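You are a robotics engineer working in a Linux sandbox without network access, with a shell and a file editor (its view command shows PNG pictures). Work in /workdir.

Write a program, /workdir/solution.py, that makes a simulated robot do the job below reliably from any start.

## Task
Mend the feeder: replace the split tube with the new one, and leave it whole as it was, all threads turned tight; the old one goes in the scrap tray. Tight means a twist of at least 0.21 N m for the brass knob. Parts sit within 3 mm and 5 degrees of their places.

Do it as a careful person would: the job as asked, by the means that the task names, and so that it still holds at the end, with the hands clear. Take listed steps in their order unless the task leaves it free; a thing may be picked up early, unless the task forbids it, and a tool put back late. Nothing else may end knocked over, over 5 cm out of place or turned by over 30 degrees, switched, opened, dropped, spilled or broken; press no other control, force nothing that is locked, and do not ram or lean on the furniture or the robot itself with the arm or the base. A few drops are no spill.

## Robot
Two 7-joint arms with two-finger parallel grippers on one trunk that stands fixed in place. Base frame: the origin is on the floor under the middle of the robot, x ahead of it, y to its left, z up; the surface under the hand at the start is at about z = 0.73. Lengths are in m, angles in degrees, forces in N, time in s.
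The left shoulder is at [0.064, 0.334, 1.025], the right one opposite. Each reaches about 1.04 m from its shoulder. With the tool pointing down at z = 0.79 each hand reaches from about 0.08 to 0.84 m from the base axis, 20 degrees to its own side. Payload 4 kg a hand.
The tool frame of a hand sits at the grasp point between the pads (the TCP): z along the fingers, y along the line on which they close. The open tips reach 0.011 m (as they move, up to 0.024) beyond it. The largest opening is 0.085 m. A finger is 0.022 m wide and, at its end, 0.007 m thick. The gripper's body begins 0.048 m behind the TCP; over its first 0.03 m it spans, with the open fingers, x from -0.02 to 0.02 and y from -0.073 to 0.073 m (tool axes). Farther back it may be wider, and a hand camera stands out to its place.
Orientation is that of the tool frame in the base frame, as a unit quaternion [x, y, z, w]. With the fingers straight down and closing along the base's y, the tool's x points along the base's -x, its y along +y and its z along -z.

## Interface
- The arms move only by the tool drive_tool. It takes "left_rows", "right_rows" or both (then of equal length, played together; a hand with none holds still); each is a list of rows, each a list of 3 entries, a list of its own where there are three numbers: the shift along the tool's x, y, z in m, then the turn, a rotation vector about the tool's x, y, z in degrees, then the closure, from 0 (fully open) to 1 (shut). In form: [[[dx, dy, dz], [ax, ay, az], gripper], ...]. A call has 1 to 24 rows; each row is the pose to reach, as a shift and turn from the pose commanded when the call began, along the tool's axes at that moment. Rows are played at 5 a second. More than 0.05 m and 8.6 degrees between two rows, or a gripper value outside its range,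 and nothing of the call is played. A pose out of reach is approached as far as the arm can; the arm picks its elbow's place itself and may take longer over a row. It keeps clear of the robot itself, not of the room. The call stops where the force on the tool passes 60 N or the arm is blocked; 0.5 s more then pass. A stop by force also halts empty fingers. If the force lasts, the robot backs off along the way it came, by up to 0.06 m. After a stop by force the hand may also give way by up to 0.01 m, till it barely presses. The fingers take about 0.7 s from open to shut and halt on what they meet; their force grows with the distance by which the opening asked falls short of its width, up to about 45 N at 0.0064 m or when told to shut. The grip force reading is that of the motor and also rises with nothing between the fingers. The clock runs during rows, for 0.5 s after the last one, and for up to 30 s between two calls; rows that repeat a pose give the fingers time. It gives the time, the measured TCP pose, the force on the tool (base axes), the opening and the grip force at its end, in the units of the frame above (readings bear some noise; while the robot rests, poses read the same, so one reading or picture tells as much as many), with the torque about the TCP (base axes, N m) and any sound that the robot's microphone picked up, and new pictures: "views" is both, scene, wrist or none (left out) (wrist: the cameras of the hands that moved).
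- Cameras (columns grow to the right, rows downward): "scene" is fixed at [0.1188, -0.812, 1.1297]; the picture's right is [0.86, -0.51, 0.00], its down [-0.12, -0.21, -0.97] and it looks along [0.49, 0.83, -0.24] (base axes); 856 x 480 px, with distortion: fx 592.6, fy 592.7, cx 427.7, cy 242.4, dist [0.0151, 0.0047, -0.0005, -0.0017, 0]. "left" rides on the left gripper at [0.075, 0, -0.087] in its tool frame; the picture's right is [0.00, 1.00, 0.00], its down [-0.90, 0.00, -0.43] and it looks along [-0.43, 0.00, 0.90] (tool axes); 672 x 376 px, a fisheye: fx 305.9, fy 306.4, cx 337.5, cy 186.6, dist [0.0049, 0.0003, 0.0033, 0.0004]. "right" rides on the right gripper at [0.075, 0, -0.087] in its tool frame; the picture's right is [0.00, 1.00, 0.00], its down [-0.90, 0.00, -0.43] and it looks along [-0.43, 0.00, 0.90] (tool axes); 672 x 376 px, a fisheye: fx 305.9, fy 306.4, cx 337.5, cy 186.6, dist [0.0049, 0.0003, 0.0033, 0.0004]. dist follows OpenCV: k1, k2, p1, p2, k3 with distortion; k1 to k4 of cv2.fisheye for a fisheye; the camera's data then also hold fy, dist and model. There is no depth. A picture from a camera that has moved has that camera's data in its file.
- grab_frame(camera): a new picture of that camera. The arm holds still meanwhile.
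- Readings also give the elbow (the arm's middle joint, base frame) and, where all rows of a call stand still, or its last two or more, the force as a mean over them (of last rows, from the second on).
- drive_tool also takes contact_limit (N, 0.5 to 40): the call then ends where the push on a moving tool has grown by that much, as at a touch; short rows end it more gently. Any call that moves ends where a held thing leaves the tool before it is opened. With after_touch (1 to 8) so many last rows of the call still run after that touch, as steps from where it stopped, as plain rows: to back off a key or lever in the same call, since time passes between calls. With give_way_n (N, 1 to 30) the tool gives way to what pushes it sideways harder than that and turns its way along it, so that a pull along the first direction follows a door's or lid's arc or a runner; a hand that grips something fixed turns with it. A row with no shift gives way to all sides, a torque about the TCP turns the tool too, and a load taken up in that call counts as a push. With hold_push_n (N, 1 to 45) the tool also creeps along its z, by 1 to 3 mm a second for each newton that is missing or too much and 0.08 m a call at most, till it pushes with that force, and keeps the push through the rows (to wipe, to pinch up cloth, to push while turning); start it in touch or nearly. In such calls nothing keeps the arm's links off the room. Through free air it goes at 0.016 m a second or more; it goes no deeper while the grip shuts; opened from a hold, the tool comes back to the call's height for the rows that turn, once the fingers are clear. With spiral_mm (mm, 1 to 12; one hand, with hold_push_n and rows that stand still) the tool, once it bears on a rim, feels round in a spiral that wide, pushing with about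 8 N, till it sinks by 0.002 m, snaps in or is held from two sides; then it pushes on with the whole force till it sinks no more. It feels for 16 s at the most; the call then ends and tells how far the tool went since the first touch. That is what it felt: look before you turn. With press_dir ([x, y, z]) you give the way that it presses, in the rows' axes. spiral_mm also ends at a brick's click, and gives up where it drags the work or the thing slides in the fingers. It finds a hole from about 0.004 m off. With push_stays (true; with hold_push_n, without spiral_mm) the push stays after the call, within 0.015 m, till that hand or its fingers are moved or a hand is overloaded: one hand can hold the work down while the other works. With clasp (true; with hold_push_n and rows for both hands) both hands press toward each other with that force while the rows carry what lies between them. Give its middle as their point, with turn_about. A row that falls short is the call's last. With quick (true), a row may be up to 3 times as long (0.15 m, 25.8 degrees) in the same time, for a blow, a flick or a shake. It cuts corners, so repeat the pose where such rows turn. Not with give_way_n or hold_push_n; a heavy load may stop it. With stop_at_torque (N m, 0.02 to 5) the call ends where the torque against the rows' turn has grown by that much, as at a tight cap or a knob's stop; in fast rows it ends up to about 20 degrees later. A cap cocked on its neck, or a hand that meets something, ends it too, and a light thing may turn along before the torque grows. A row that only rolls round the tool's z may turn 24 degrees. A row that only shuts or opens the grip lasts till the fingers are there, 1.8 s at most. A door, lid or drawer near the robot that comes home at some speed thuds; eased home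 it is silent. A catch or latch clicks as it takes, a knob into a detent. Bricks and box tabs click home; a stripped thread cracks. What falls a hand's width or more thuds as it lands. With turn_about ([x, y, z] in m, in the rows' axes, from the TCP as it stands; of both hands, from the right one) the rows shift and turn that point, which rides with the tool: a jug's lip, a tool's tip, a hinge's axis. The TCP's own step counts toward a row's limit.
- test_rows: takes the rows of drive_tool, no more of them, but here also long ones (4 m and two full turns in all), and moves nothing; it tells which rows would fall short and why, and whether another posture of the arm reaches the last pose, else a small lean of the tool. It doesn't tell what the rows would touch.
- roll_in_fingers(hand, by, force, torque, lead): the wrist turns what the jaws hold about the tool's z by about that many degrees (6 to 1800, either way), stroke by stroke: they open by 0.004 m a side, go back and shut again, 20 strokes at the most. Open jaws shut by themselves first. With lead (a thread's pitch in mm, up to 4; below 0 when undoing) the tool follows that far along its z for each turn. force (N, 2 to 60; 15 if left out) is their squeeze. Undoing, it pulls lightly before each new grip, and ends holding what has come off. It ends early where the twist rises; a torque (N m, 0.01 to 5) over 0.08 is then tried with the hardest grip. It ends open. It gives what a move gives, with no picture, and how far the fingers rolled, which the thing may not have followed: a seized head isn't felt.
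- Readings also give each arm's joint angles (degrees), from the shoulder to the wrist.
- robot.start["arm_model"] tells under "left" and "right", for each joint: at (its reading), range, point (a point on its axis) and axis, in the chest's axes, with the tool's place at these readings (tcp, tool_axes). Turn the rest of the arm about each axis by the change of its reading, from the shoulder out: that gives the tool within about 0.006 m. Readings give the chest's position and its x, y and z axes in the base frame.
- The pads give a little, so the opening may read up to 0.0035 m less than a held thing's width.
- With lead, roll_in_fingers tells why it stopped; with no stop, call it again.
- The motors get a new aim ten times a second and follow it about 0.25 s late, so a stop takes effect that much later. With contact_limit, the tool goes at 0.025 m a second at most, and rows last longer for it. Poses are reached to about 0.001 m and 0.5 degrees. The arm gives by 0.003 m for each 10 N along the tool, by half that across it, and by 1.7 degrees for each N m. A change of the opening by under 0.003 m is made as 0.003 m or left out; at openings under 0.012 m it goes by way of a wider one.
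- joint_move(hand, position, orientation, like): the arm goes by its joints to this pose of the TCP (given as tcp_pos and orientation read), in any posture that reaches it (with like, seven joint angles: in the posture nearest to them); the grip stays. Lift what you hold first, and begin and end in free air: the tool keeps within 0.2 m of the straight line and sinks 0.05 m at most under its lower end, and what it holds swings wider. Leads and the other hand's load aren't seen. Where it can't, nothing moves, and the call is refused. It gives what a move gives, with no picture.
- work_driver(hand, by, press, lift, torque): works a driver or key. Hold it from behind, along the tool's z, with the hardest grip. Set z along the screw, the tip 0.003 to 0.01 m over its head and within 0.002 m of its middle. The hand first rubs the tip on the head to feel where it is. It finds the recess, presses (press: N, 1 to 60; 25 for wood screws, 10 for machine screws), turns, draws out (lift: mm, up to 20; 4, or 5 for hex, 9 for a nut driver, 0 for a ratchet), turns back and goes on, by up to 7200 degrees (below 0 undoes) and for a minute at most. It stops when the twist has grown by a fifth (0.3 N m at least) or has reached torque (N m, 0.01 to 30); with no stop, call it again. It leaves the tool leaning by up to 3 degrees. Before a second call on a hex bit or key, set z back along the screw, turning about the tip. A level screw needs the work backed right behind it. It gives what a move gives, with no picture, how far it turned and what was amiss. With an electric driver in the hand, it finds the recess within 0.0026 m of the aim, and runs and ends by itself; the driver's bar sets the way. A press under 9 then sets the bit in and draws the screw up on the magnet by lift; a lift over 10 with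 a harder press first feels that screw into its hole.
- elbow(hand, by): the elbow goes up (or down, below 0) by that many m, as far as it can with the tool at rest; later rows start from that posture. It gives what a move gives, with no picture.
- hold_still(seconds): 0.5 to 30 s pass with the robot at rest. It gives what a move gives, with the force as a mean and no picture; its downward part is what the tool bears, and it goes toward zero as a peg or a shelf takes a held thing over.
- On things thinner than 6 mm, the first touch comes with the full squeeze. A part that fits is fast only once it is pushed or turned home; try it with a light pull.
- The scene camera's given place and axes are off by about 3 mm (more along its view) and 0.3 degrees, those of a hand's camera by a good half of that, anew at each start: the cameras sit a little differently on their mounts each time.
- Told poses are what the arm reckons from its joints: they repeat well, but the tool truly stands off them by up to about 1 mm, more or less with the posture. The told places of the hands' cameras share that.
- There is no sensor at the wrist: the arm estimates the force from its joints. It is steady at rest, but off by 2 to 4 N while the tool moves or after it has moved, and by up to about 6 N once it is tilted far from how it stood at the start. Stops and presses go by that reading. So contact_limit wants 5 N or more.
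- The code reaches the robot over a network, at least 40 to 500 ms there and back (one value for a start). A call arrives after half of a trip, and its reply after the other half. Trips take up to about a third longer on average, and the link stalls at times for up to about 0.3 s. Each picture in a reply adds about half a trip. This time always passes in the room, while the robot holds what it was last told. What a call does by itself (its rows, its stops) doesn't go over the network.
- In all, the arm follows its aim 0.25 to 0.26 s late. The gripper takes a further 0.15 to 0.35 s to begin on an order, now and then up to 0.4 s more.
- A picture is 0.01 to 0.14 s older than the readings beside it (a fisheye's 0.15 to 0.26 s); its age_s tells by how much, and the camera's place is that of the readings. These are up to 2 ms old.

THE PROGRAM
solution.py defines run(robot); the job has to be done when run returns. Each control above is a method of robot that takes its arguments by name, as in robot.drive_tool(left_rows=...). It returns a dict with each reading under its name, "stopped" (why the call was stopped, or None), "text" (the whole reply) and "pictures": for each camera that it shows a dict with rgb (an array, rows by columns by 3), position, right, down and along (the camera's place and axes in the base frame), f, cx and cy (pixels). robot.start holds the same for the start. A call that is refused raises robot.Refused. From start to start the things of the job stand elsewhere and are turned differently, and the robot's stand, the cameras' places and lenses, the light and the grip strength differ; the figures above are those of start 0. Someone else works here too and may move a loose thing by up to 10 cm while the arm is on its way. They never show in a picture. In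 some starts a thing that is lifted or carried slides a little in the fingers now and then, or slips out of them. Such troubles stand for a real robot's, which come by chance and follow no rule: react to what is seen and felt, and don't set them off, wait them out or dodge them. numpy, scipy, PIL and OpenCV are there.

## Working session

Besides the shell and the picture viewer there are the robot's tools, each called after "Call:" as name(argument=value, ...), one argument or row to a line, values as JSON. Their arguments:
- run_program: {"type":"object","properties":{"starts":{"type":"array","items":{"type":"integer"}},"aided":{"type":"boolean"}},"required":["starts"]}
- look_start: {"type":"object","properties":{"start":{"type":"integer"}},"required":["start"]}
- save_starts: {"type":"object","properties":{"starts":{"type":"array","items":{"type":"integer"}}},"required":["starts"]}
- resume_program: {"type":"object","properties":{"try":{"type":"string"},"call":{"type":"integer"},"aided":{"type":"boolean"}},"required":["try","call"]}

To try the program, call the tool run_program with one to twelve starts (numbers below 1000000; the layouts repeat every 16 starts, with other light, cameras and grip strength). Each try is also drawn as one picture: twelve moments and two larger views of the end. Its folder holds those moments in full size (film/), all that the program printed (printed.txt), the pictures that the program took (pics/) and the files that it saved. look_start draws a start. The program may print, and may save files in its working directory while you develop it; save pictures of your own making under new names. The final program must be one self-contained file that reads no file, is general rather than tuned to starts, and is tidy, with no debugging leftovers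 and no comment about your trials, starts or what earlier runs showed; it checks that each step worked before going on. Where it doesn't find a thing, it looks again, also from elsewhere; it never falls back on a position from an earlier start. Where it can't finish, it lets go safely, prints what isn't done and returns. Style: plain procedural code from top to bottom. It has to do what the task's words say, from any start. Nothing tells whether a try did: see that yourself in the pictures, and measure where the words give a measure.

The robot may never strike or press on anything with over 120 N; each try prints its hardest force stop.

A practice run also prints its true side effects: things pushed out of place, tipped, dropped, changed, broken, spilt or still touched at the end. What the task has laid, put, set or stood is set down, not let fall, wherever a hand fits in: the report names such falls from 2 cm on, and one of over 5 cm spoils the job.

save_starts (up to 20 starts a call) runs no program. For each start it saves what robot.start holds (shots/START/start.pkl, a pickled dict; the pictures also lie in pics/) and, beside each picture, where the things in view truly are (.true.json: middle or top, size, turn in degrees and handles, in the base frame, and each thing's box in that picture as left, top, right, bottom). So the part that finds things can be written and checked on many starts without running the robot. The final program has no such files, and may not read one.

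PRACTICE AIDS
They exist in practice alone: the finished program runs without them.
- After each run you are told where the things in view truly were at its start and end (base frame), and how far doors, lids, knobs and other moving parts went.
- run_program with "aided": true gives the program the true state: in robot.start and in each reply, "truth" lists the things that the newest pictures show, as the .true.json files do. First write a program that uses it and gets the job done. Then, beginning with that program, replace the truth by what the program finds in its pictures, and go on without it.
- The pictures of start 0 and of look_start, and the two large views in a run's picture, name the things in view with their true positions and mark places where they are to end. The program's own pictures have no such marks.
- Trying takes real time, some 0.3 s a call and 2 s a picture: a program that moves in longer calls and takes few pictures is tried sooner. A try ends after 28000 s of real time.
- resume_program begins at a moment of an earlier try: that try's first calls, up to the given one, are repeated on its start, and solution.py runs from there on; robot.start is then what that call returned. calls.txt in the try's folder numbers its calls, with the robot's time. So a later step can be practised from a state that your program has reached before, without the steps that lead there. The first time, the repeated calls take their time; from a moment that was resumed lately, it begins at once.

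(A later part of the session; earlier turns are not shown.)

View /workdir/pics/z.png

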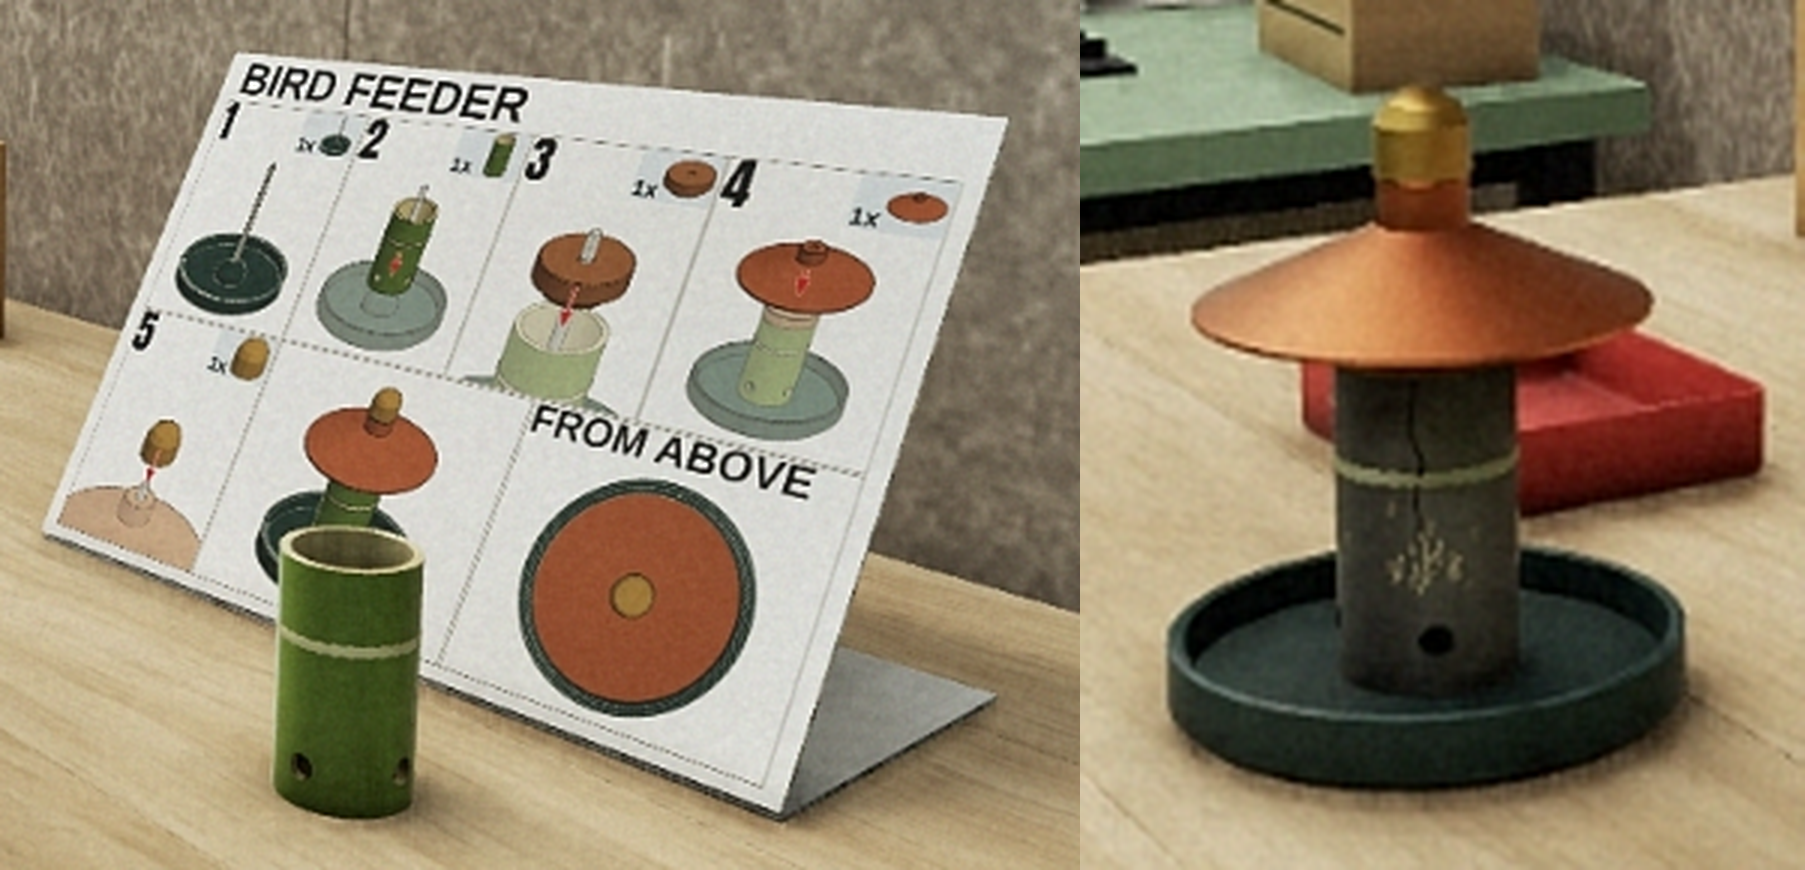

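```bash
cd /workdir; python3 -c "
from PIL import Image
W=Image.new('RGB',(448*4,251*8))
for i in range(16):
    for k,c in enumerate(['right','left']):
        W.paste(Image.open(f'shots/{i}/pics/000_{c}.png').resize((448,251),Image.LANCZOS),(((i%2)*2+k)*448,(i//2)*251))
W.save('pics/z.png')
"
```

```text
(no output)
```

View /workdir/pics/z.png

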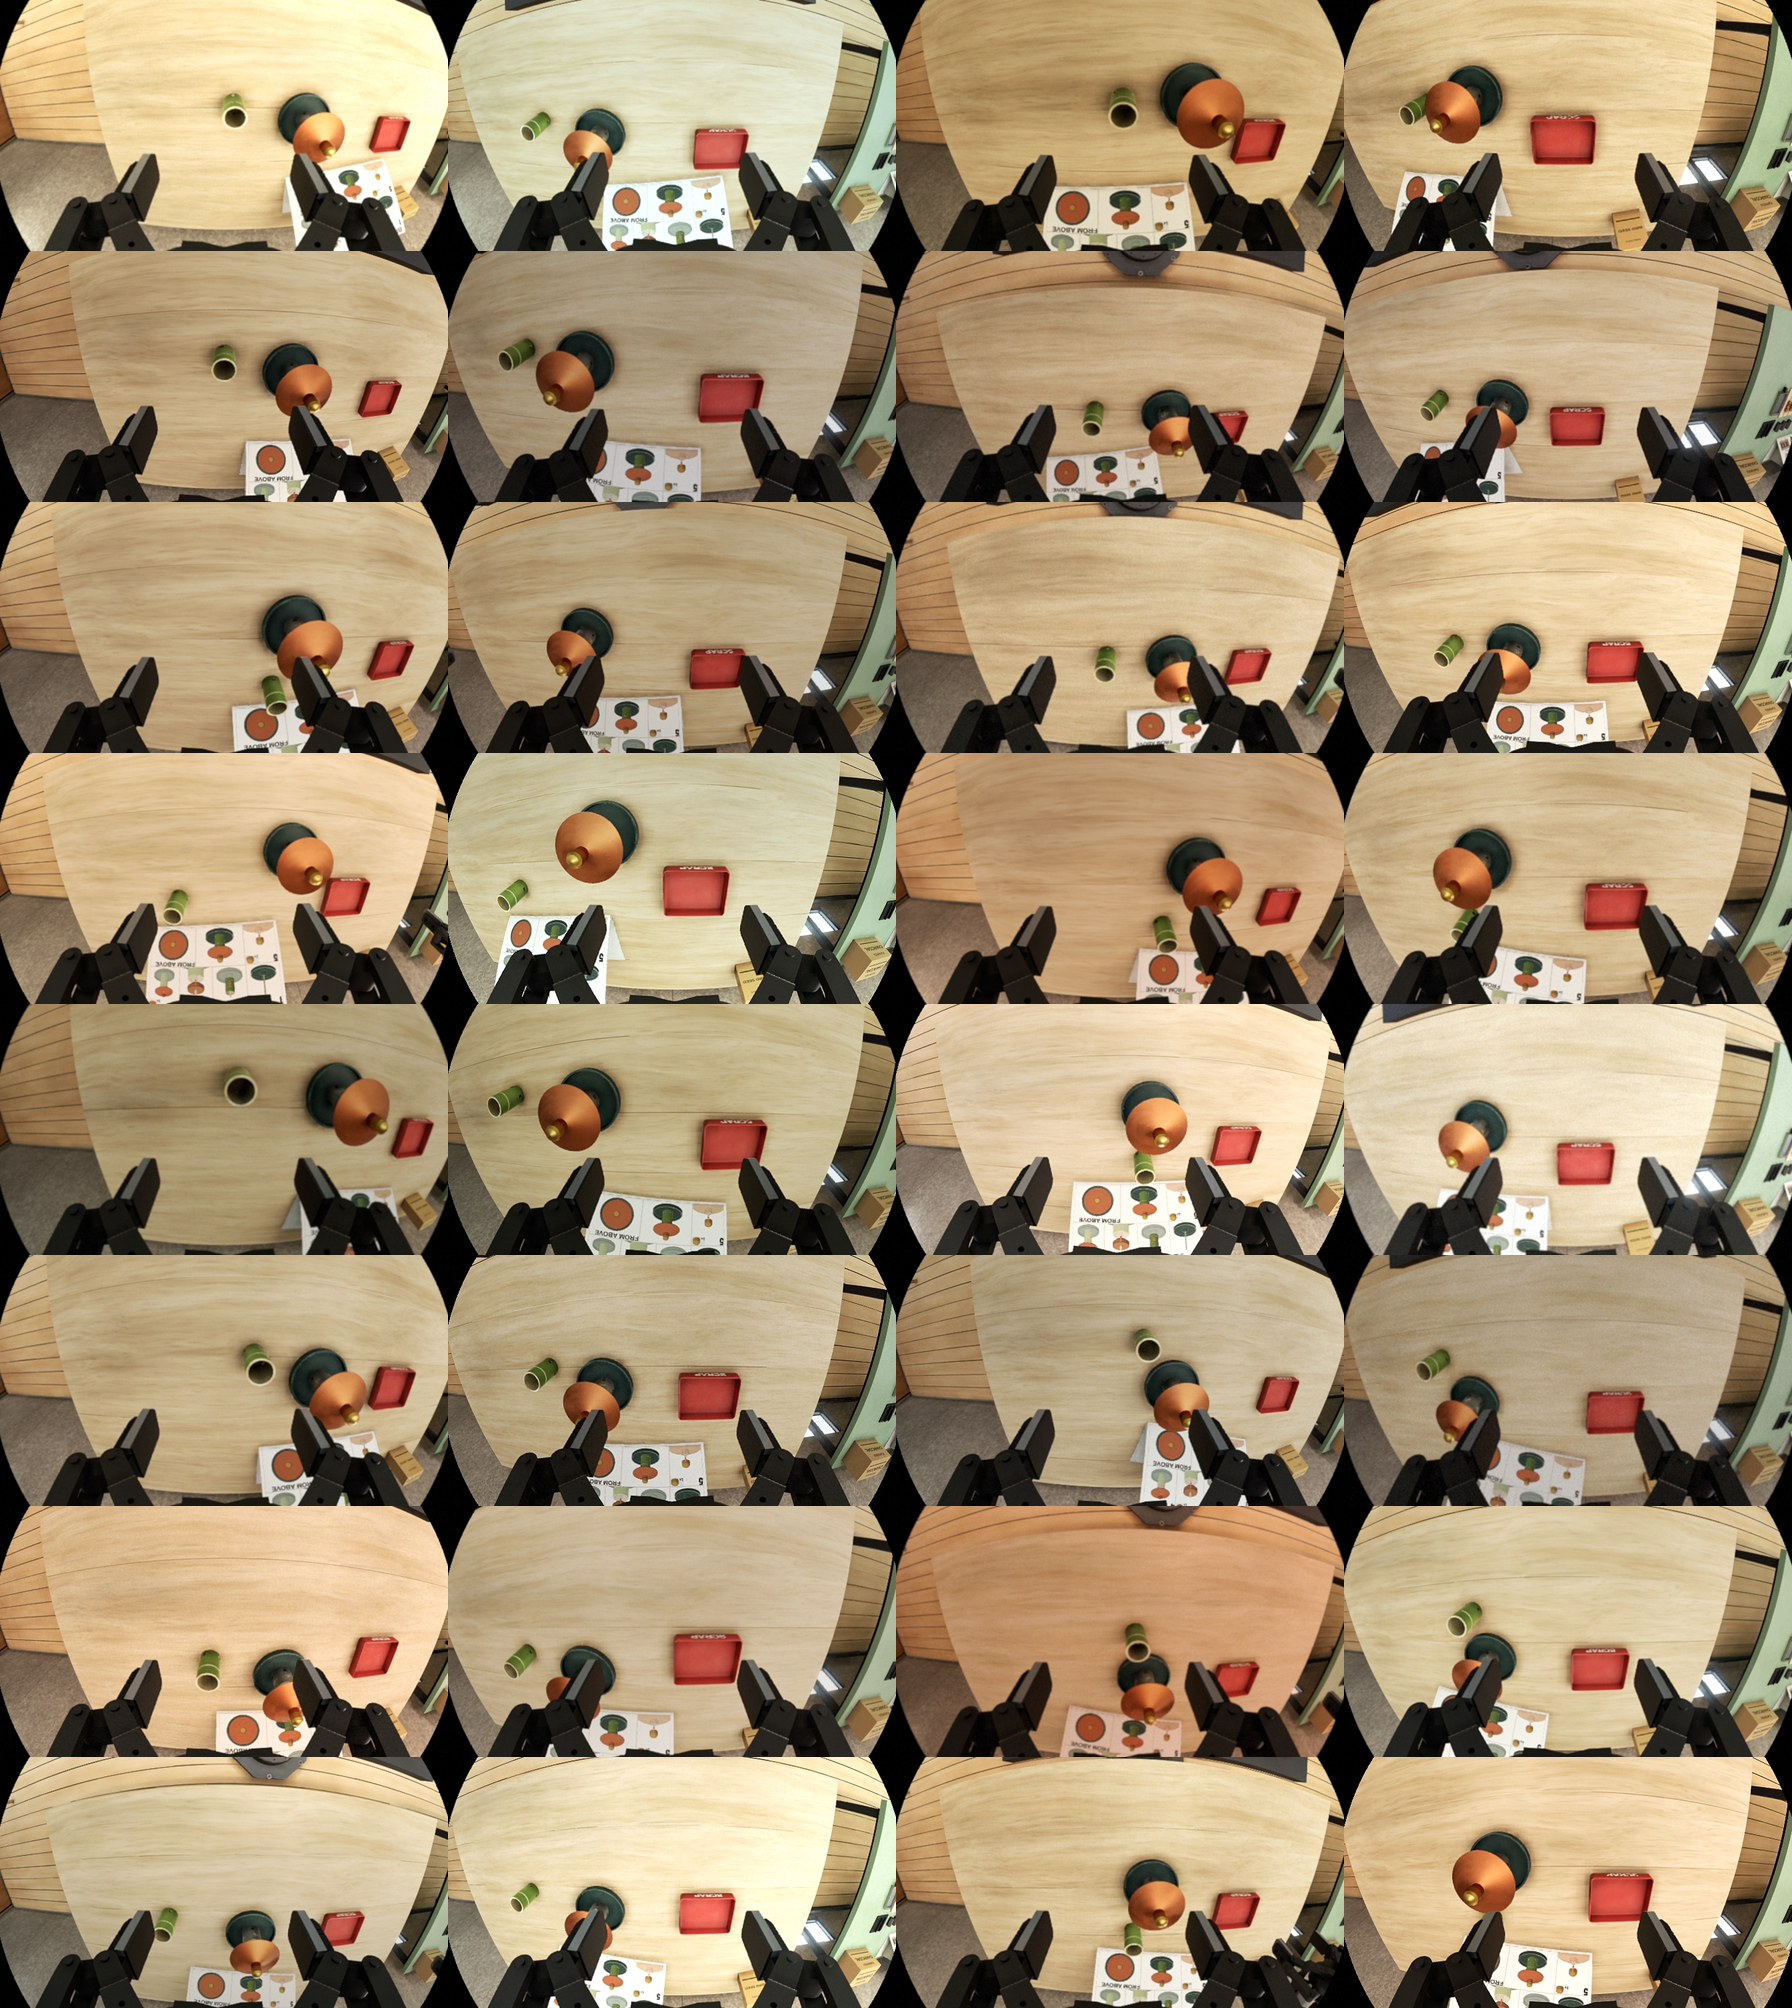

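```bash
mkdir -p /workdir/dev; cd /workdir; cat > dev/lib0.py <<'EOF'
import numpy as np, cv2, pickle
from scipy.spatial.transform import Rotation as Rot

S = {}
DOWN = np.array([[-1., 0, 0], [0, 1, 0], [0, 0, -1]])

def note(r):
    S['r'].update({k: v for k, v in r.items() if k != 'pictures'})
    return r

def begin(robot):
    S['robot'] = robot
    S['r'] = {}
    note(robot.start)
    S['grip'] = {h: float(np.clip(1 - robot.start.get(h + '_grip_width', 0.085) / 0.085, 0, 1)) for h in ('left', 'right')}
    S['n'] = 0

def pose(h):
    return np.array(S['r'][h + '_tcp_pos'], float), Rot.from_quat(S['r'][h + '_orientation']).as_matrix()

def down(yaw):
    return Rot.from_euler('z', yaw, degrees=True).as_matrix() @ DOWN

def go(h, p=None, R=None, grip=None, step=0.04, turn=8.0, hold=0, **kw):
    r = None
    while True:
        p0, R0 = pose(h)
        p1 = p0 if p is None else np.array(p, float)
        R1 = R0 if R is None else R
        d = R0.T @ (p1 - p0)
        w = Rot.from_matrix(R0.T @ R1).as_rotvec(degrees=True)
        n = max(1, int(np.ceil(max(np.linalg.norm(d) / step, np.linalg.norm(w) / turn))))
        if grip is not None: S['grip'][h] = grip
        g = S['grip'][h]
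        rows = [[(d * (i + 1) / n).tolist(), (w * (i + 1) / n).tolist(), g] for i in range(n)]
        rows += [rows[-1]] * hold
        r = note(S['robot'].drive_tool(**{h + '_rows': rows[:24]}, **kw))
        if n <= 24 or r['stopped']: return r

def show(tag, r, h='right'):
    print(tag, 't', r.get('time'), 'p', r.get(h + '_tcp_pos'), 'F', r.get(h + '_ft_force'), 'M', r.get(h + '_moment'), 'w', r.get(h + '_grip_width'), 'g', r.get(h + '_grasp_force'), 'stop', r['stopped'])

def snap(c, tag):
    r = note(S['robot'].grab_frame(camera=c))
    pic = r['pictures'][c]
    pickle.dump(dict(pic=pic, read={k: v for k, v in S['r'].items() if k != 'arm_model'}), open(f'{tag}.pkl', 'wb'))
    return pic

def truth(name):
    for t in S['r'].get('truth', []):
        if t['name'] == name: return t
EOF
cat > dev/e1.py <<'EOF'

def run(robot):
    begin(robot)
    print(robot.start['truth'])
    T = {t['name']: t for t in robot.start['truth']}
    c = np.array(T['brass knob']['centre'])
    r = go('left', [0.35, 0.35, 1.15]); show('left', r, 'left')
    print(r['text'])
    for z in (1.10, 1.0, 0.95):
        r = go('right', [c[0], c[1], z], down(0)); show('over', r)
        snap('right', f'over{z}')
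    r = go('right', [c[0], c[1], 0.912], down(0), step=0.02); show('at', r)
    snap('right', 'at')
    r = go('right', grip=1.0); show('shut', r)
    print(r['text'])
    snap('right', 'shut')
    r = note(robot.roll_in_fingers(hand='right', by=-90, force=40, lead=-1.5))
    print(r['text']); print(r.keys())
    snap('scene', 'sc')
    print(S['r']['truth'])
EOF
cat dev/lib0.py dev/e1.py > solution.py
```

```text
(no output)
```

Call:
run_program(
  starts=[0],
  aided=true,
)

```text
start 0: the program ran to its end; ended at 27 s after 13 calls; force stops 0; side effects: none; picture: runs/002_start0/film.png
truly, at the start (base frame, m): feeder dish middle [0.581, -0.167, 0.819], turned -157.0 degrees; new tube middle [0.538, -0.373, 0.78], turned 92.0 degrees; copper roof middle [0.581, -0.167, 0.875], turned -157.0 degrees; brass knob middle [0.581, -0.167, 0.909], turned -157.0 degrees; split tube middle [0.581, -0.167, 0.79], turned -157.0 degrees; feeder scrap top [0.63, 0.2, 0.734], turned -90.0 degrees
truly, at the end (base frame, m): feeder dish middle [0.581, -0.167, 0.819], turned -157.0 degrees; new tube middle [0.538, -0.373, 0.78], turned 92.0 degrees; copper roof middle [0.581, -0.167, 0.875], turned -87.0 degrees; brass knob middle [0.581, -0.167, 0.91], turned -66.0 degrees; split tube middle [0.581, -0.167, 0.79], turned -157.0 degrees; feeder scrap top [0.63, 0.2, 0.734], turned -90.0 degrees; bird feeder leaflet middle [0.865, 0.029, 0.863], turned -83.0 degrees; scrap tray middle [0.63, 0.2, 0.747], turned -90.0 degrees
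 a turn about the tool's z of: [20.0, -360.0]
chest position: [0.0, 0.0, 1.0248]
chest axes: [[1.0, 0.0, 0.0], [0.0, 1.0, 0.0], [0.0, 0.0, 1.0]]
time: 26.6
left_tcp_pos: [0.3504, 0.3496, 1.1502]
left_orientation: [-0.001, 1.0, 0.0, 0.0]
left_ft_force: [-1.1, 2.2, -1.3]
left_mean force: [-1.13, 2.08, -1.62]
left_moment: [-0.15, -0.14, 0.04]
left_grip_width: 0.0853
left_grasp_force: 0.2
left_joint angles: [59.6, -8.4, 54.7, 91.7, 6.9, 93.2, 175.1]
left_elbow: [0.0379, 0.3831, 1.4419]
right_tcp_pos: [0.5807, -0.1671, 0.9122]
right_orientation: [0.707, -0.707, 0.001, -0.001]
right_ft_force: [1.2, -1.5, 1.0]
right_mean force: [0.76, -0.83, 0.81]
right_moment: [0.19, 0.09, 0.08]
right_grip_width: 0.0439
right_grasp_force: 0.0
right_joint angles: [36.1, 40.9, 34.5, 77.8, -23.5, 68.3, -89.6]
right_elbow: [0.289, -0.1709, 1.3401]
chest position: [0.0, 0.0, 1.0248]
chest axes: [[1.0, 0.0, 0.0], [0.0, 1.0, 0.0], [0.0, 0.0, 1.0]]
fingers rolled: -90.0
strokes: 3
dict_keys(['stopped', 'text', 'time', 'left_tcp_pos', 'left_orientation', 'left_ft_force', 'left_mean force', 'left_moment', 'left_grip_width', 'left_grasp_force', 'left_joint angles', 'left_elbow', 'right_tcp_pos', 'right_orientation', 'right_ft_force', 'right_mean force', 'right_moment', 'right_grip_width', 'right_grasp_force', 'right_joint angles', 'right_elbow', 'chest position', 'chest axes', 'fingers rolled', 'strokes', 'truth', 'pictures'])
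[{'name': 'feeder dish', 'centre': [0.581, -0.167, 0.819], 'size': [0.16, 0.156, 0.178], 'yaw': -157.0, 'tilt': 0, 'foot_top_z': [0.73, 0.908]}, {'name': 'new tube', 'centre': [0.538, -0.373, 0.78], 'size': [0.056, 0.056, 0.1], 'yaw': 92.0, 'tilt': 0, 'foot_top_z': [0.73, 0.83]}, {'name': 'copper roof', 'centre': [0.581, -0.167, 0.875], 'size': [0.14, 0.14, 0.042], 'yaw': -87.0, 'tilt': 0, 'foot_top_z': [0.854, 0.896]}, {'name': 'brass knob', 'centre': [0.581, -0.167, 0.91], 'size': [0.03, 0.03, 0.027], 'yaw': -66.0, 'tilt': 0, 'foot_top_z': [0.896, 0.923]}, {'name': 'split tube', 'centre': [0.581, -0.167, 0.79], 'size': [0.056, 0.056, 0.1], 'yaw': -157.0, 'tilt': 0, 'foot_top_z': [0.74, 0.84]}, {'name': 'feeder scrap', 'top': [0.63, 0.2, 0.734], 'size': [0.154, 0.124], 'yaw': -90.0}, {'name': 'bird feeder leaflet', 'centre': [0.865, 0.029, 0.863], 'size': [0.42, 0.193, 0.265], 'yaw': -83.0, 'tilt': 0, 'foot_top_z': [0.73, 0.995]}, {'name': 'scrap tray', 'centre': [0.63, 0.2, 0.747], 'size': [0.16, 0.13, 0.035], 'yaw': -90.0, 'tilt': 0, 'foot_top_z': [0.73, 0.765]}]
```

```bash
cd /workdir; ls -R runs/002_start0; cat runs/002_start0/calls.txt; grep -v -E "^(left|right)_|^chest|^time" runs/002_start0/printed.txt | cut -c1-400 | head -40
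cat > dev/mont.py <<'EOF'
import sys, pickle, numpy as np
from PIL import Image
def load(f):
    if f.endswith('.pkl'): return Image.fromarray(pickle.load(open(f,'rb'))['pic']['rgb'])
    return Image.open(f).convert('RGB')
def mont(ims, cols, out='/workdir/pics/z.png', scale=1.0):
    ims=[Image.fromarray(i) if isinstance(i,np.ndarray) else i for i in ims]
    ims=[i.resize((int(i.width*scale),int(i.height*scale)),Image.LANCZOS) for i in ims]
    w=max(i.width for i in ims); h=max(i.height for i in ims)
    W=Image.new('RGB',(w*cols,h*((len(ims)+cols-1)//cols)))
    for k,i in enumerate(ims): W.paste(i,((k%cols)*w,(k//cols)*h))
    W.save(out)
if __name__=='__main__':
    mont([load(f) for f in sys.argv[3:]], int(sys.argv[1]), scale=float(sys.argv[2]))
EOF
cd runs/002_start0; python3 ../../dev/mont.py 2 1 over1.1.pkl over1.0.pkl over0.95.pkl shut.pkl
```

```text
runs/002_start0:
at.pkl
calls.txt
film
film.png
over0.95.pkl
over1.0.pkl
over1.1.pkl
pics
printed.txt
sc.pkl
shut.pkl
solution.py

runs/002_start0/film:
00_0s.png
01_0s.png
02_5s.png
03_5s.png
04_11s.png
05_11s.png
06_27s.png
07_27s.png
08_27s.png
09_27s.png
10_27s.png
11_27s.png

runs/002_start0/pics:
000_left.json
000_left.png
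000_right.json
000_right.png
000_scene.json
000_scene.png
004_right.json
004_right.png
006_right.json
006_right.png
008_right.json
008_right.png
010_right.json
010_right.png
013_right.json
013_right.png
016_scene.json
016_scene.png
1 3.0 s drive_tool
2 5.3 s drive_tool
3 5.4 s grab_frame
4 6.6 s drive_tool
5 6.6 s grab_frame
6 7.6 s drive_tool
7 7.7 s grab_frame
8 8.7 s drive_tool
9 8.7 s grab_frame
10 11.2 s drive_tool
11 11.3 s grab_frame
12 26.6 s roll_in_fingers
13 26.6 s grab_frame
[{'name': 'feeder dish', 'centre': [0.581, -0.167, 0.819], 'size': [0.16, 0.156, 0.178], 'yaw': -157.0, 'tilt': 0, 'foot_top_z': [0.73, 0.908]}, {'name': 'new tube', 'centre': [0.538, -0.373, 0.78], 'size': [0.056, 0.056, 0.1], 'yaw': 92.0, 'tilt': 0, 'foot_top_z': [0.73, 0.83]}, {'name': 'copper roof', 'centre': [0.581, -0.167, 0.875], 'size': [0.14, 0.14, 0.042], 'yaw': -157.0, 'tilt': 0, 'foot_
left t 3.0 p [0.3502, 0.3492, 1.1499] F [0.7, 0.9, -2.3] M [-0.03, 0.02, 0.02] w 0.0853 g 0.0 stop None
left joints allow a turn about the tool's z of: [50.0, -350.0]
over t 5.3 p [0.5806, -0.1676, 1.0994] F [0.4, 0.0, 0.4] M [-0.08, -0.3, 0.26] w 0.0853 g 0.1 stop None
over t 6.6 p [0.5804, -0.1662, 1.0006] F [1.2, -1.4, 2.3] M [0.22, -0.08, 0.22] w 0.0853 g 0.1 stop None
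over t 7.6 p [0.5818, -0.1672, 0.9498] F [0.9, -0.5, 1.4] M [0.1, 0.0, 0.0] w 0.0853 g 0.1 stop None
at t 8.7 p [0.5812, -0.1674, 0.9116] F [1.9, 0.0, -0.1] M [0.1, 0.07, 0.13] w 0.0853 g 0.1 stop None
shut t 11.2 p [0.5812, -0.1674, 0.9121] F [1.1, -0.1, 0.2] M [0.05, -0.02, 0.14] w 0.0292 g 44.8 stop None
right joints allow a turn about the tool's z of: [20.0, -360.0]
fingers rolled: -90.0
strokes: 3
dict_keys(['stopped', 'text', 'time', 'left_tcp_pos', 'left_orientation', 'left_ft_force', 'left_mean force', 'left_moment', 'left_grip_width', 'left_grasp_force', 'left_joint angles', 'left_elbow', 'right_tcp_pos', 'right_orientation', 'right_ft_force', 'right_mean force', 'right_moment', 'right_grip_width', 'right_grasp_force', 'right_joint angles', 'right_elbow', 'chest position', 'chest axes',
[{'name': 'feeder dish', 'centre': [0.581, -0.167, 0.819], 'size': [0.16, 0.156, 0.178], 'yaw': -157.0, 'tilt': 0, 'foot_top_z': [0.73, 0.908]}, {'name': 'new tube', 'centre': [0.538, -0.373, 0.78], 'size': [0.056, 0.056, 0.1], 'yaw': 92.0, 'tilt': 0, 'foot_top_z': [0.73, 0.83]}, {'name': 'copper roof', 'centre': [0.581, -0.167, 0.875], 'size': [0.14, 0.14, 0.042], 'yaw': -87.0, 'tilt': 0, 'foot_t
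```

View /workdir/pics/z.png

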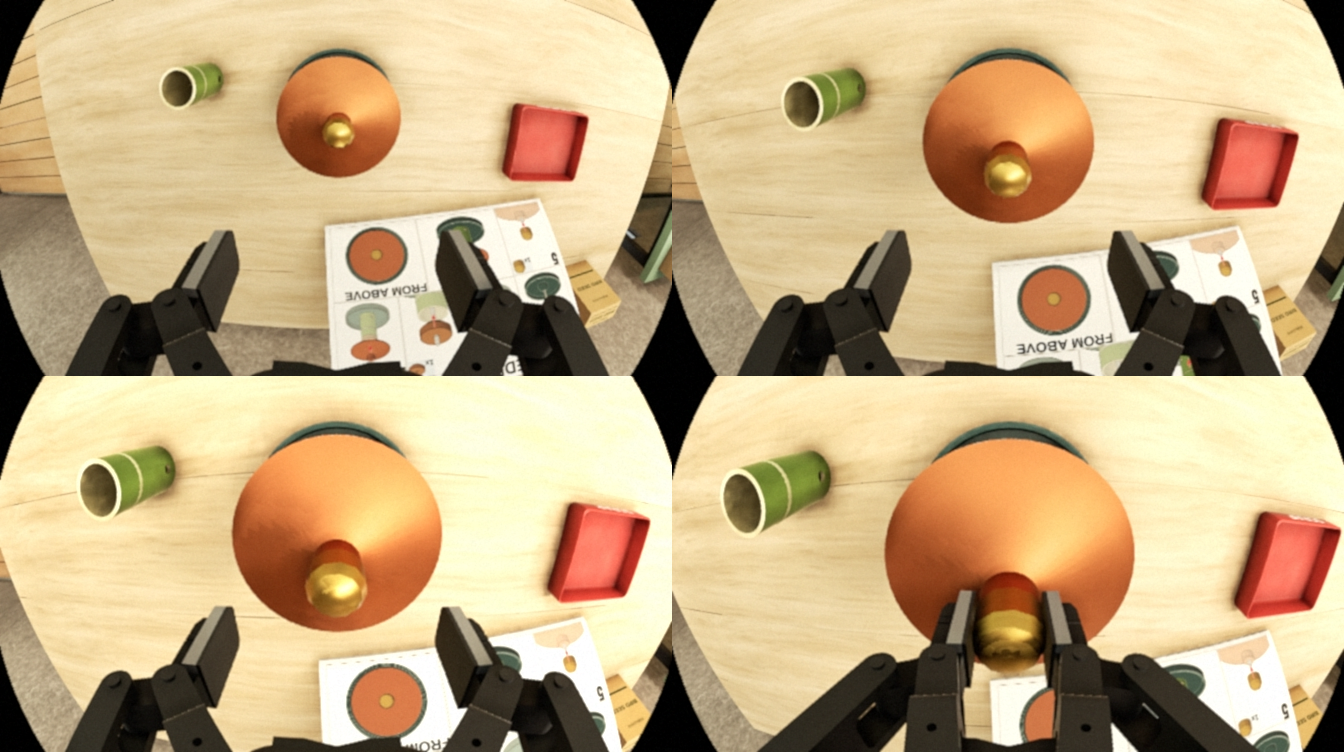

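```bash
cd /workdir; cat > dev/e2.py <<'EOF'

def tr(*names):
    r = note(S['robot'].grab_frame(camera='scene'))
    print('   ', [(t['name'], t.get('centre'), t['yaw'], t.get('tilt'), t.get('foot_top_z')) for t in r['truth'] if t['name'] in names])

def extra(r):
    print('   ', [l for l in r['text'].split('\n') if not l.startswith(('left_', 'right_', 'chest', 'time'))])

def run(robot):
    begin(robot)
    T = {t['name']: t for t in robot.start['truth']}
    c = np.array(T['brass knob']['centre'])
    r = go('left', [0.35, 0.35, 1.15])
    r = go('right', [c[0], c[1], 1.0], down(45)); show('over', r)
    r = go('right', [c[0], c[1], 0.922], down(45), step=0.02, grip=0.4); show('at', r)
    r = go('right', [c[0], c[1], 0.922], down(45), step=0.02); show('at', r)
    for k in range(8):
        r = note(robot.roll_in_fingers(hand='right', by=-360, force=30, lead=-1.5))
        show('roll', r); extra(r)
        tr('brass knob', 'copper roof', 'feeder dish')
        if r['right_grasp_force'] > 5: break
    snap('right', 'off')
    S['grip']['right'] = 1.0
    p, R = pose('right')
    r = go('right', p + [0, 0, 0.04], step=0.01); show('up', r)
    snap('right', 'up')
    snap('scene', 'ups')
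    tr('brass knob', 'copper roof', 'feeder dish')
EOF
cat dev/lib0.py dev/e2.py > solution.py
```

```text
(no output)
```

Call:
run_program(
  starts=[0],
  aided=true,
)

```text
start 0: the program ran to its end; ended at 350 s after 25 calls; force stops 0; side effects: none; picture: runs/003_start0/film.png
truly, at the start (base frame, m): feeder dish middle [0.581, -0.167, 0.819], turned -157.0 degrees; new tube middle [0.538, -0.373, 0.78], turned 92.0 degrees; copper roof middle [0.581, -0.167, 0.875], turned -157.0 degrees; brass knob middle [0.581, -0.167, 0.909], turned -157.0 degrees; split tube middle [0.581, -0.167, 0.79], turned -157.0 degrees; feeder scrap top [0.63, 0.2, 0.734], turned -90.0 degrees
truly, at the end (base frame, m): feeder dish middle [0.581, -0.167, 0.819], turned -156.0 degrees; new tube middle [0.538, -0.373, 0.78], turned 92.0 degrees; copper roof middle [0.581, -0.167, 0.875], turned -150.0 degrees; brass knob middle [0.581, -0.167, 0.917], turned 5.0 degrees; split tube middle [0.581, -0.167, 0.79], turned -156.0 degrees; feeder scrap top [0.63, 0.2, 0.734], turned -90.0 degrees; bird feeder leaflet middle [0.865, 0.029, 0.863], turned -83.0 degrees; scrap tray middle [0.63, 0.2, 0.747], turned -90.0 degrees
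0.1, 0.07] w 0.0439 g 0.0 stop None
    ['fingers rolled: -360.0', 'strokes: 4']
    [('feeder dish', [0.581, -0.167, 0.819], -157.0, 0, [0.73, 0.908]), ('copper roof', [0.581, -0.167, 0.875], -151.0, 0, [0.854, 0.896]), ('brass knob', [0.581, -0.167, 0.913], -158.0, 0, [0.9, 0.927])]
roll t 170.6 p [0.5808, -0.1678, 0.9278] F [0.9, 0.2, -0.5] M [-0.04, 0.11, 0.18] w 0.0439 g 0.0 stop None
    ['fingers rolled: -360.0', 'strokes: 4']
    [('feeder dish', [0.581, -0.167, 0.819], -157.0, 0, [0.73, 0.908]), ('copper roof', [0.581, -0.167, 0.875], -151.0, 0, [0.854, 0.896]), ('brass knob', [0.581, -0.167, 0.914], -158.0, 0, [0.901, 0.928])]
roll t 213.2 p [0.5805, -0.1678, 0.9296] F [1.3, 0.3, 2.0] M [-0.02, 0.07, 0.08] w 0.0439 g 0.0 stop None
    ['fingers rolled: -360.0', 'strokes: 4']
    [('feeder dish', [0.581, -0.167, 0.819], -157.0, 0, [0.73, 0.908]), ('copper roof', [0.581, -0.167, 0.875], -151.0, 0, [0.854, 0.896]), ('brass knob', [0.581, -0.167, 0.916], -159.0, 0, [0.902, 0.929])]
roll t 255.3 p [0.5812, -0.1671, 0.9315] F [-0.4, -0.2, 2.5] M [0.14, -0.21, 0.07] w 0.0439 g 0.0 stop None
    ['fingers rolled: -360.0', 'strokes: 4']
    [('feeder dish', [0.581, -0.167, 0.819], -157.0, 0, [0.73, 0.908]), ('copper roof', [0.581, -0.167, 0.875], -151.0, 0, [0.854, 0.896]), ('brass knob', [0.581, -0.167, 0.917], -159.0, 0, [0.903, 0.93])]
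roll t 297.9 p [0.5808, -0.1673, 0.933] F [0.1, 0.3, -0.8] M [0.06, -0.06, 0.04] w 0.0436 g 0.0 stop it turns too hard, or the strokes slip, at about 0.65 N m
    ['fingers rolled: -175.0', 'strokes: 5', 'stopped: it turns too hard, or the strokes slip, at about 0.65 N m']
    [('feeder dish', [0.581, -0.167, 0.819], -157.0, 0, [0.73, 0.908]), ('copper roof', [0.581, -0.167, 0.875], -151.0, 0, [0.854, 0.896]), ('brass knob', [0.581, -0.167, 0.917], 1.0, 0, [0.903, 0.93])]
roll t 347.4 p [0.5807, -0.1676, 0.9337] F [0.3, -2.1, -1.0] M [0.34, -0.04, 0.1] w 0.0443 g 0.1 stop None
    ['fingers rolled: -360.0', 'strokes: 5']
    [('feeder dish', [0.581, -0.167, 0.819], -156.0, 0, [0.73, 0.908]), ('copper roof', [0.581, -0.167, 0.875], -150.0, 0, [0.854, 0.896]), ('brass knob', [0.581, -0.167, 0.917], 5.0, 0, [0.903, 0.93])]
up t 349.2 p [0.5802, -0.1673, 0.9742] F [0.6, -1.0, 0.7] M [0.19, -0.12, 0.05] w 0.0 g 26.1 stop None
    [('feeder dish', [0.581, -0.167, 0.819], -156.0, 0, [0.73, 0.908]), ('copper roof', [0.581, -0.167, 0.875], -150.0, 0, [0.854, 0.896]), ('brass knob', [0.581, -0.167, 0.917], 5.0, 0, [0.903, 0.93])]
```

```bash
cd /workdir/runs/003_start0; cut -c1-260 printed.txt | head -14;  python3 ../../dev/mont.py 2 1 off.pkl up.pkl ups.pkl film/07*.png; ls film
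```

```text
over t 5.2 p [0.5816, -0.1674, 0.9988] F [0.0, -0.6, 1.3] M [-0.05, -0.37, 0.24] w 0.0853 g 0.0 stop None
at t 6.5 p [0.5805, -0.1666, 0.9237] F [-1.1, -0.4, 2.4] M [0.06, -0.4, 0.28] w 0.0511 g 0.1 stop None
at t 7.3 p [0.5805, -0.1667, 0.921] F [0.2, -1.0, 1.4] M [0.2, -0.2, 0.36] w 0.0511 g 0.0 stop None
roll t 44.0 p [0.5805, -0.1677, 0.9233] F [1.2, 1.0, 0.6] M [-0.05, 0.0, 0.1] w 0.0439 g 0.1 stop None
    ['fingers rolled: -360.0', 'strokes: 4']
    [('feeder dish', [0.581, -0.167, 0.819], -157.0, 0, [0.73, 0.908]), ('copper roof', [0.581, -0.167, 0.875], -151.0, 0, [0.854, 0.896]), ('brass knob', [0.581, -0.167, 0.911], -158.0, 0, [0.897, 0.924])]
roll t 85.7 p [0.5809, -0.1675, 0.9244] F [1.6, -0.4, -0.9] M [0.08, -0.05, 0.08] w 0.0439 g 0.0 stop None
    ['fingers rolled: -360.0', 'strokes: 4']
    [('feeder dish', [0.581, -0.167, 0.819], -157.0, 0, [0.73, 0.908]), ('copper roof', [0.581, -0.167, 0.875], -151.0, 0, [0.854, 0.896]), ('brass knob', [0.581, -0.167, 0.912], -158.0, 0, [0.898, 0.925])]
roll t 127.8 p [0.5809, -0.1676, 0.9265] F [1.2, -0.7, 0.8] M [0.0, 0.1, 0.07] w 0.0439 g 0.0 stop None
    ['fingers rolled: -360.0', 'strokes: 4']
    [('feeder dish', [0.581, -0.167, 0.819], -157.0, 0, [0.73, 0.908]), ('copper roof', [0.581, -0.167, 0.875], -151.0, 0, [0.854, 0.896]), ('brass knob', [0.581, -0.167, 0.913], -158.0, 0, [0.9, 0.927])]
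roll t 170.6 p [0.5808, -0.1678, 0.9278] F [0.9, 0.2, -0.5] M [-0.04, 0.11, 0.18] w 0.0439 g 0.0 stop None
    ['fingers rolled: -360.0', 'strokes: 4']
00_0s.png
01_44s.png
02_86s.png
03_86s.png
04_128s.png
05_171s.png
06_213s.png
07_255s.png
08_298s.png
09_347s.png
10_349s.png
11_350s.png
```

View /workdir/pics/z.png

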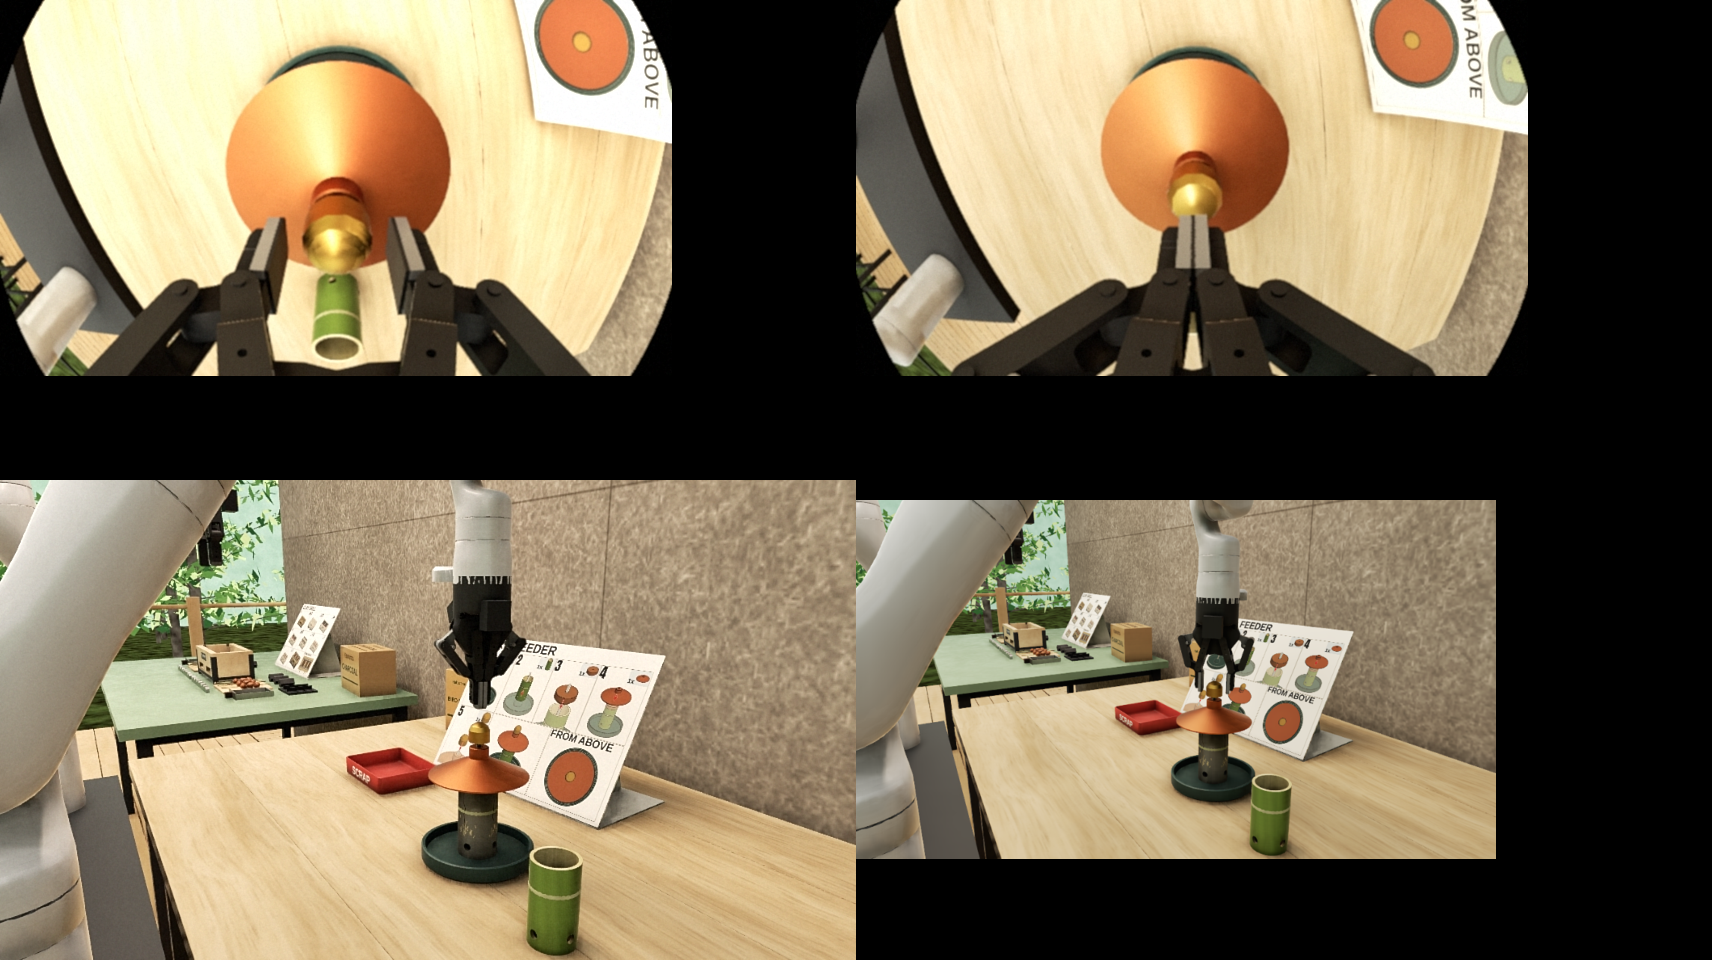

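```bash
cd /workdir; cat runs/003_start0/calls.txt | tr '\n' ';'; cat > dev/util.py <<'EOF'

def tr(*names):
    r = note(S['robot'].grab_frame(camera='scene'))
    print('   ', [(t['name'][-4:], t.get('centre'), t['yaw'], t.get('tilt'), t.get('foot_top_z')) for t in r['truth'] if t['name'] in names])

def extra(r):
    print('   ', [l for l in r['text'].split('\n') if not l.startswith(('left_', 'right_', 'chest', 'time'))])

def yaw_of(h):
    R = pose(h)[1] @ DOWN.T
    return np.degrees(np.arctan2(R[1, 0], R[0, 0]))
EOF
cat > dev/e3.py <<'EOF'

def run(robot):
    begin(robot)
    print(yaw_of('right'), S['r']['right_joint angles'])
    p, R = pose('right')
    r = go('right', [0.5808, -0.1673, 0.9285], down(10), grip=0.4); show('at', r)
    r = go('right', grip=1.0); show('shut', r)
    for k in range(8):
        r = note(robot.drive_tool(right_rows=[[[0, 0, -0.00007 * i], [0, 0, -20 * i], 1.0] for i in (1, 2, 2, 2)]))
        show('turn', r); extra(r)
        tr('brass knob', 'feeder dish')
    for k in range(8):
        r = note(robot.drive_tool(right_rows=[[[0, 0, -0.001], [0, 0, 0], 1.0]] * 3))
        show('up', r); extra(r)
        tr('brass knob', 'feeder dish')
    snap('right', 'up')
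EOF
cat dev/lib0.py dev/util.py dev/e3.py > solution.py
```

```text
1 3.0 s drive_tool;2 5.2 s drive_tool;3 6.5 s drive_tool;4 7.3 s drive_tool;5 44.0 s roll_in_fingers;6 44.1 s grab_frame;7 85.7 s roll_in_fingers;8 85.7 s grab_frame;9 127.8 s roll_in_fingers;10 127.9 s grab_frame;11 170.6 s roll_in_fingers;12 170.6 s grab_frame;13 213.2 s roll_in_fingers;14 213.3 s grab_frame;15 255.3 s roll_in_fingers;16 255.4 s grab_frame;17 297.9 s roll_in_fingers;18 297.9 s grab_frame;19 347.4 s roll_in_fingers;20 347.5 s grab_frame;21 347.6 s grab_frame;22 349.2 s drive_tool;23 349.3 s grab_frame;24 349.4 s grab_frame;25 349.4 s grab_frame;
```

Call:
resume_program(
  try="003_start0",
  call=16,
  aided=true,
)

```text
start 0: the program ran to its end; ended at 281 s after 35 calls; force stops 0; side effects: feeder knob is still touched; picture: runs/004_start0/film.png
truly, at the start (base frame, m): feeder dish middle [0.581, -0.167, 0.819], turned -157.0 degrees; new tube middle [0.538, -0.373, 0.78], turned 92.0 degrees; copper roof middle [0.581, -0.167, 0.875], turned -157.0 degrees; brass knob middle [0.581, -0.167, 0.909], turned -157.0 degrees; split tube middle [0.581, -0.167, 0.79], turned -157.0 degrees; feeder scrap top [0.63, 0.2, 0.734], turned -90.0 degrees
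truly, at the end (base frame, m): feeder dish middle [0.58, -0.168, 0.819], turned -158.0 degrees; new tube middle [0.538, -0.373, 0.78], turned 92.0 degrees; copper roof middle [0.58, -0.168, 0.875], turned -151.0 degrees; brass knob middle [0.575, -0.167, 0.924], turned -107.0 degrees; split tube middle [0.58, -0.168, 0.79], turned -158.0 degrees; feeder scrap top [0.63, 0.2, 0.734], turned -90.0 degrees; bird feeder leaflet middle [0.865, 0.029, 0.863], turned -83.0 degrees; scrap tray middle [0.63, 0.2, 0.747], turned -90.0 degrees
, 0.82], -157.0, 0, [0.73, 0.91]), ('knob', [0.579, -0.167, 0.918], -107.0, 1, [0.904, 0.931])]
up t 271.4 p [0.5783, -0.1669, 0.9295] F [7.7, 0.7, 2.3] M [-0.05, -0.1, 0.02] w 0.0292 g 44.8 stop None
    ["right joints allow a turn about the tool's z of: [350.0, 0.0]"]
    [('dish', [0.58, -0.168, 0.82], -157.0, 1, [0.73, 0.91]), ('knob', [0.578, -0.168, 0.918], -107.0, 1, [0.904, 0.932])]
up t 272.8 p [0.5778, -0.167, 0.9297] F [7.9, 1.2, 0.1] M [-0.14, -0.04, 0.04] w 0.0292 g 44.5 stop None
    ["right joints allow a turn about the tool's z of: [350.0, 0.0]"]
    [('dish', [0.579, -0.168, 0.82], -157.0, 1, [0.73, 0.911]), ('knob', [0.578, -0.168, 0.918], -107.0, 1, [0.904, 0.932])]
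up t 274.1 p [0.5771, -0.167, 0.9301] F [6.7, -0.1, -2.0] M [0.11, -0.14, 0.03] w 0.0292 g 44.9 stop None
    ["right joints allow a turn about the tool's z of: [350.0, 0.0]"]
    [('dish', [0.579, -0.168, 0.82], -158.0, 1, [0.73, 0.911]), ('knob', [0.577, -0.168, 0.918], -107.0, 1, [0.904, 0.932])]
up t 275.3 p [0.5775, -0.1676, 0.9312] F [6.3, -0.6, -2.5] M [0.19, -0.19, 0.02] w 0.0292 g 45.0 stop None
    ["right joints allow a turn about the tool's z of: [350.0, 0.0]"]
    [('dish', [0.579, -0.168, 0.82], -158.0, 1, [0.73, 0.911]), ('knob', [0.578, -0.168, 0.919], -107.0, 1, [0.906, 0.933])]
up t 276.6 p [0.5773, -0.1669, 0.9314] F [6.2, -1.4, -3.1] M [0.21, -0.22, 0.04] w 0.0292 g 44.9 stop None
    ["right joints allow a turn about the tool's z of: [360.0, 0.0]"]
    [('dish', [0.579, -0.168, 0.82], -158.0, 1, [0.73, 0.911]), ('knob', [0.577, -0.168, 0.92], -107.0, 1, [0.906, 0.933])]
up t 277.8 p [0.5766, -0.167, 0.9321] F [5.4, -0.5, -3.4] M [0.08, -0.31, 0.05] w 0.0292 g 44.9 stop None
    ["right joints allow a turn about the tool's z of: [360.0, 0.0]"]
    [('dish', [0.579, -0.168, 0.82], -158.0, 1, [0.73, 0.911]), ('knob', [0.577, -0.168, 0.921], -107.0, 1, [0.907, 0.934])]
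up t 279.1 p [0.5769, -0.1671, 0.9324] F [5.2, -0.3, -3.8] M [0.05, -0.34, 0.04] w 0.0292 g 44.8 stop None
    ["right joints allow a turn about the tool's z of: [360.0, 0.0]"]
    [('dish', [0.579, -0.168, 0.82], -158.0, 1, [0.73, 0.911]), ('knob', [0.577, -0.168, 0.921], -107.0, 1, [0.907, 0.935])]
up t 280.5 p [0.5745, -0.1662, 0.9356] F [1.5, 0.1, -0.9] M [0.02, 0.08, 0.12] w 0.0292 g 45.1 stop None
    ["right joints allow a turn about the tool's z of: [360.0, 0.0]"]
    [('dish', [0.58, -0.168, 0.819], -158.0, 0, [0.73, 0.908]), ('knob', [0.575, -0.167, 0.924], -107.0, 1, [0.91, 0.937])]
```

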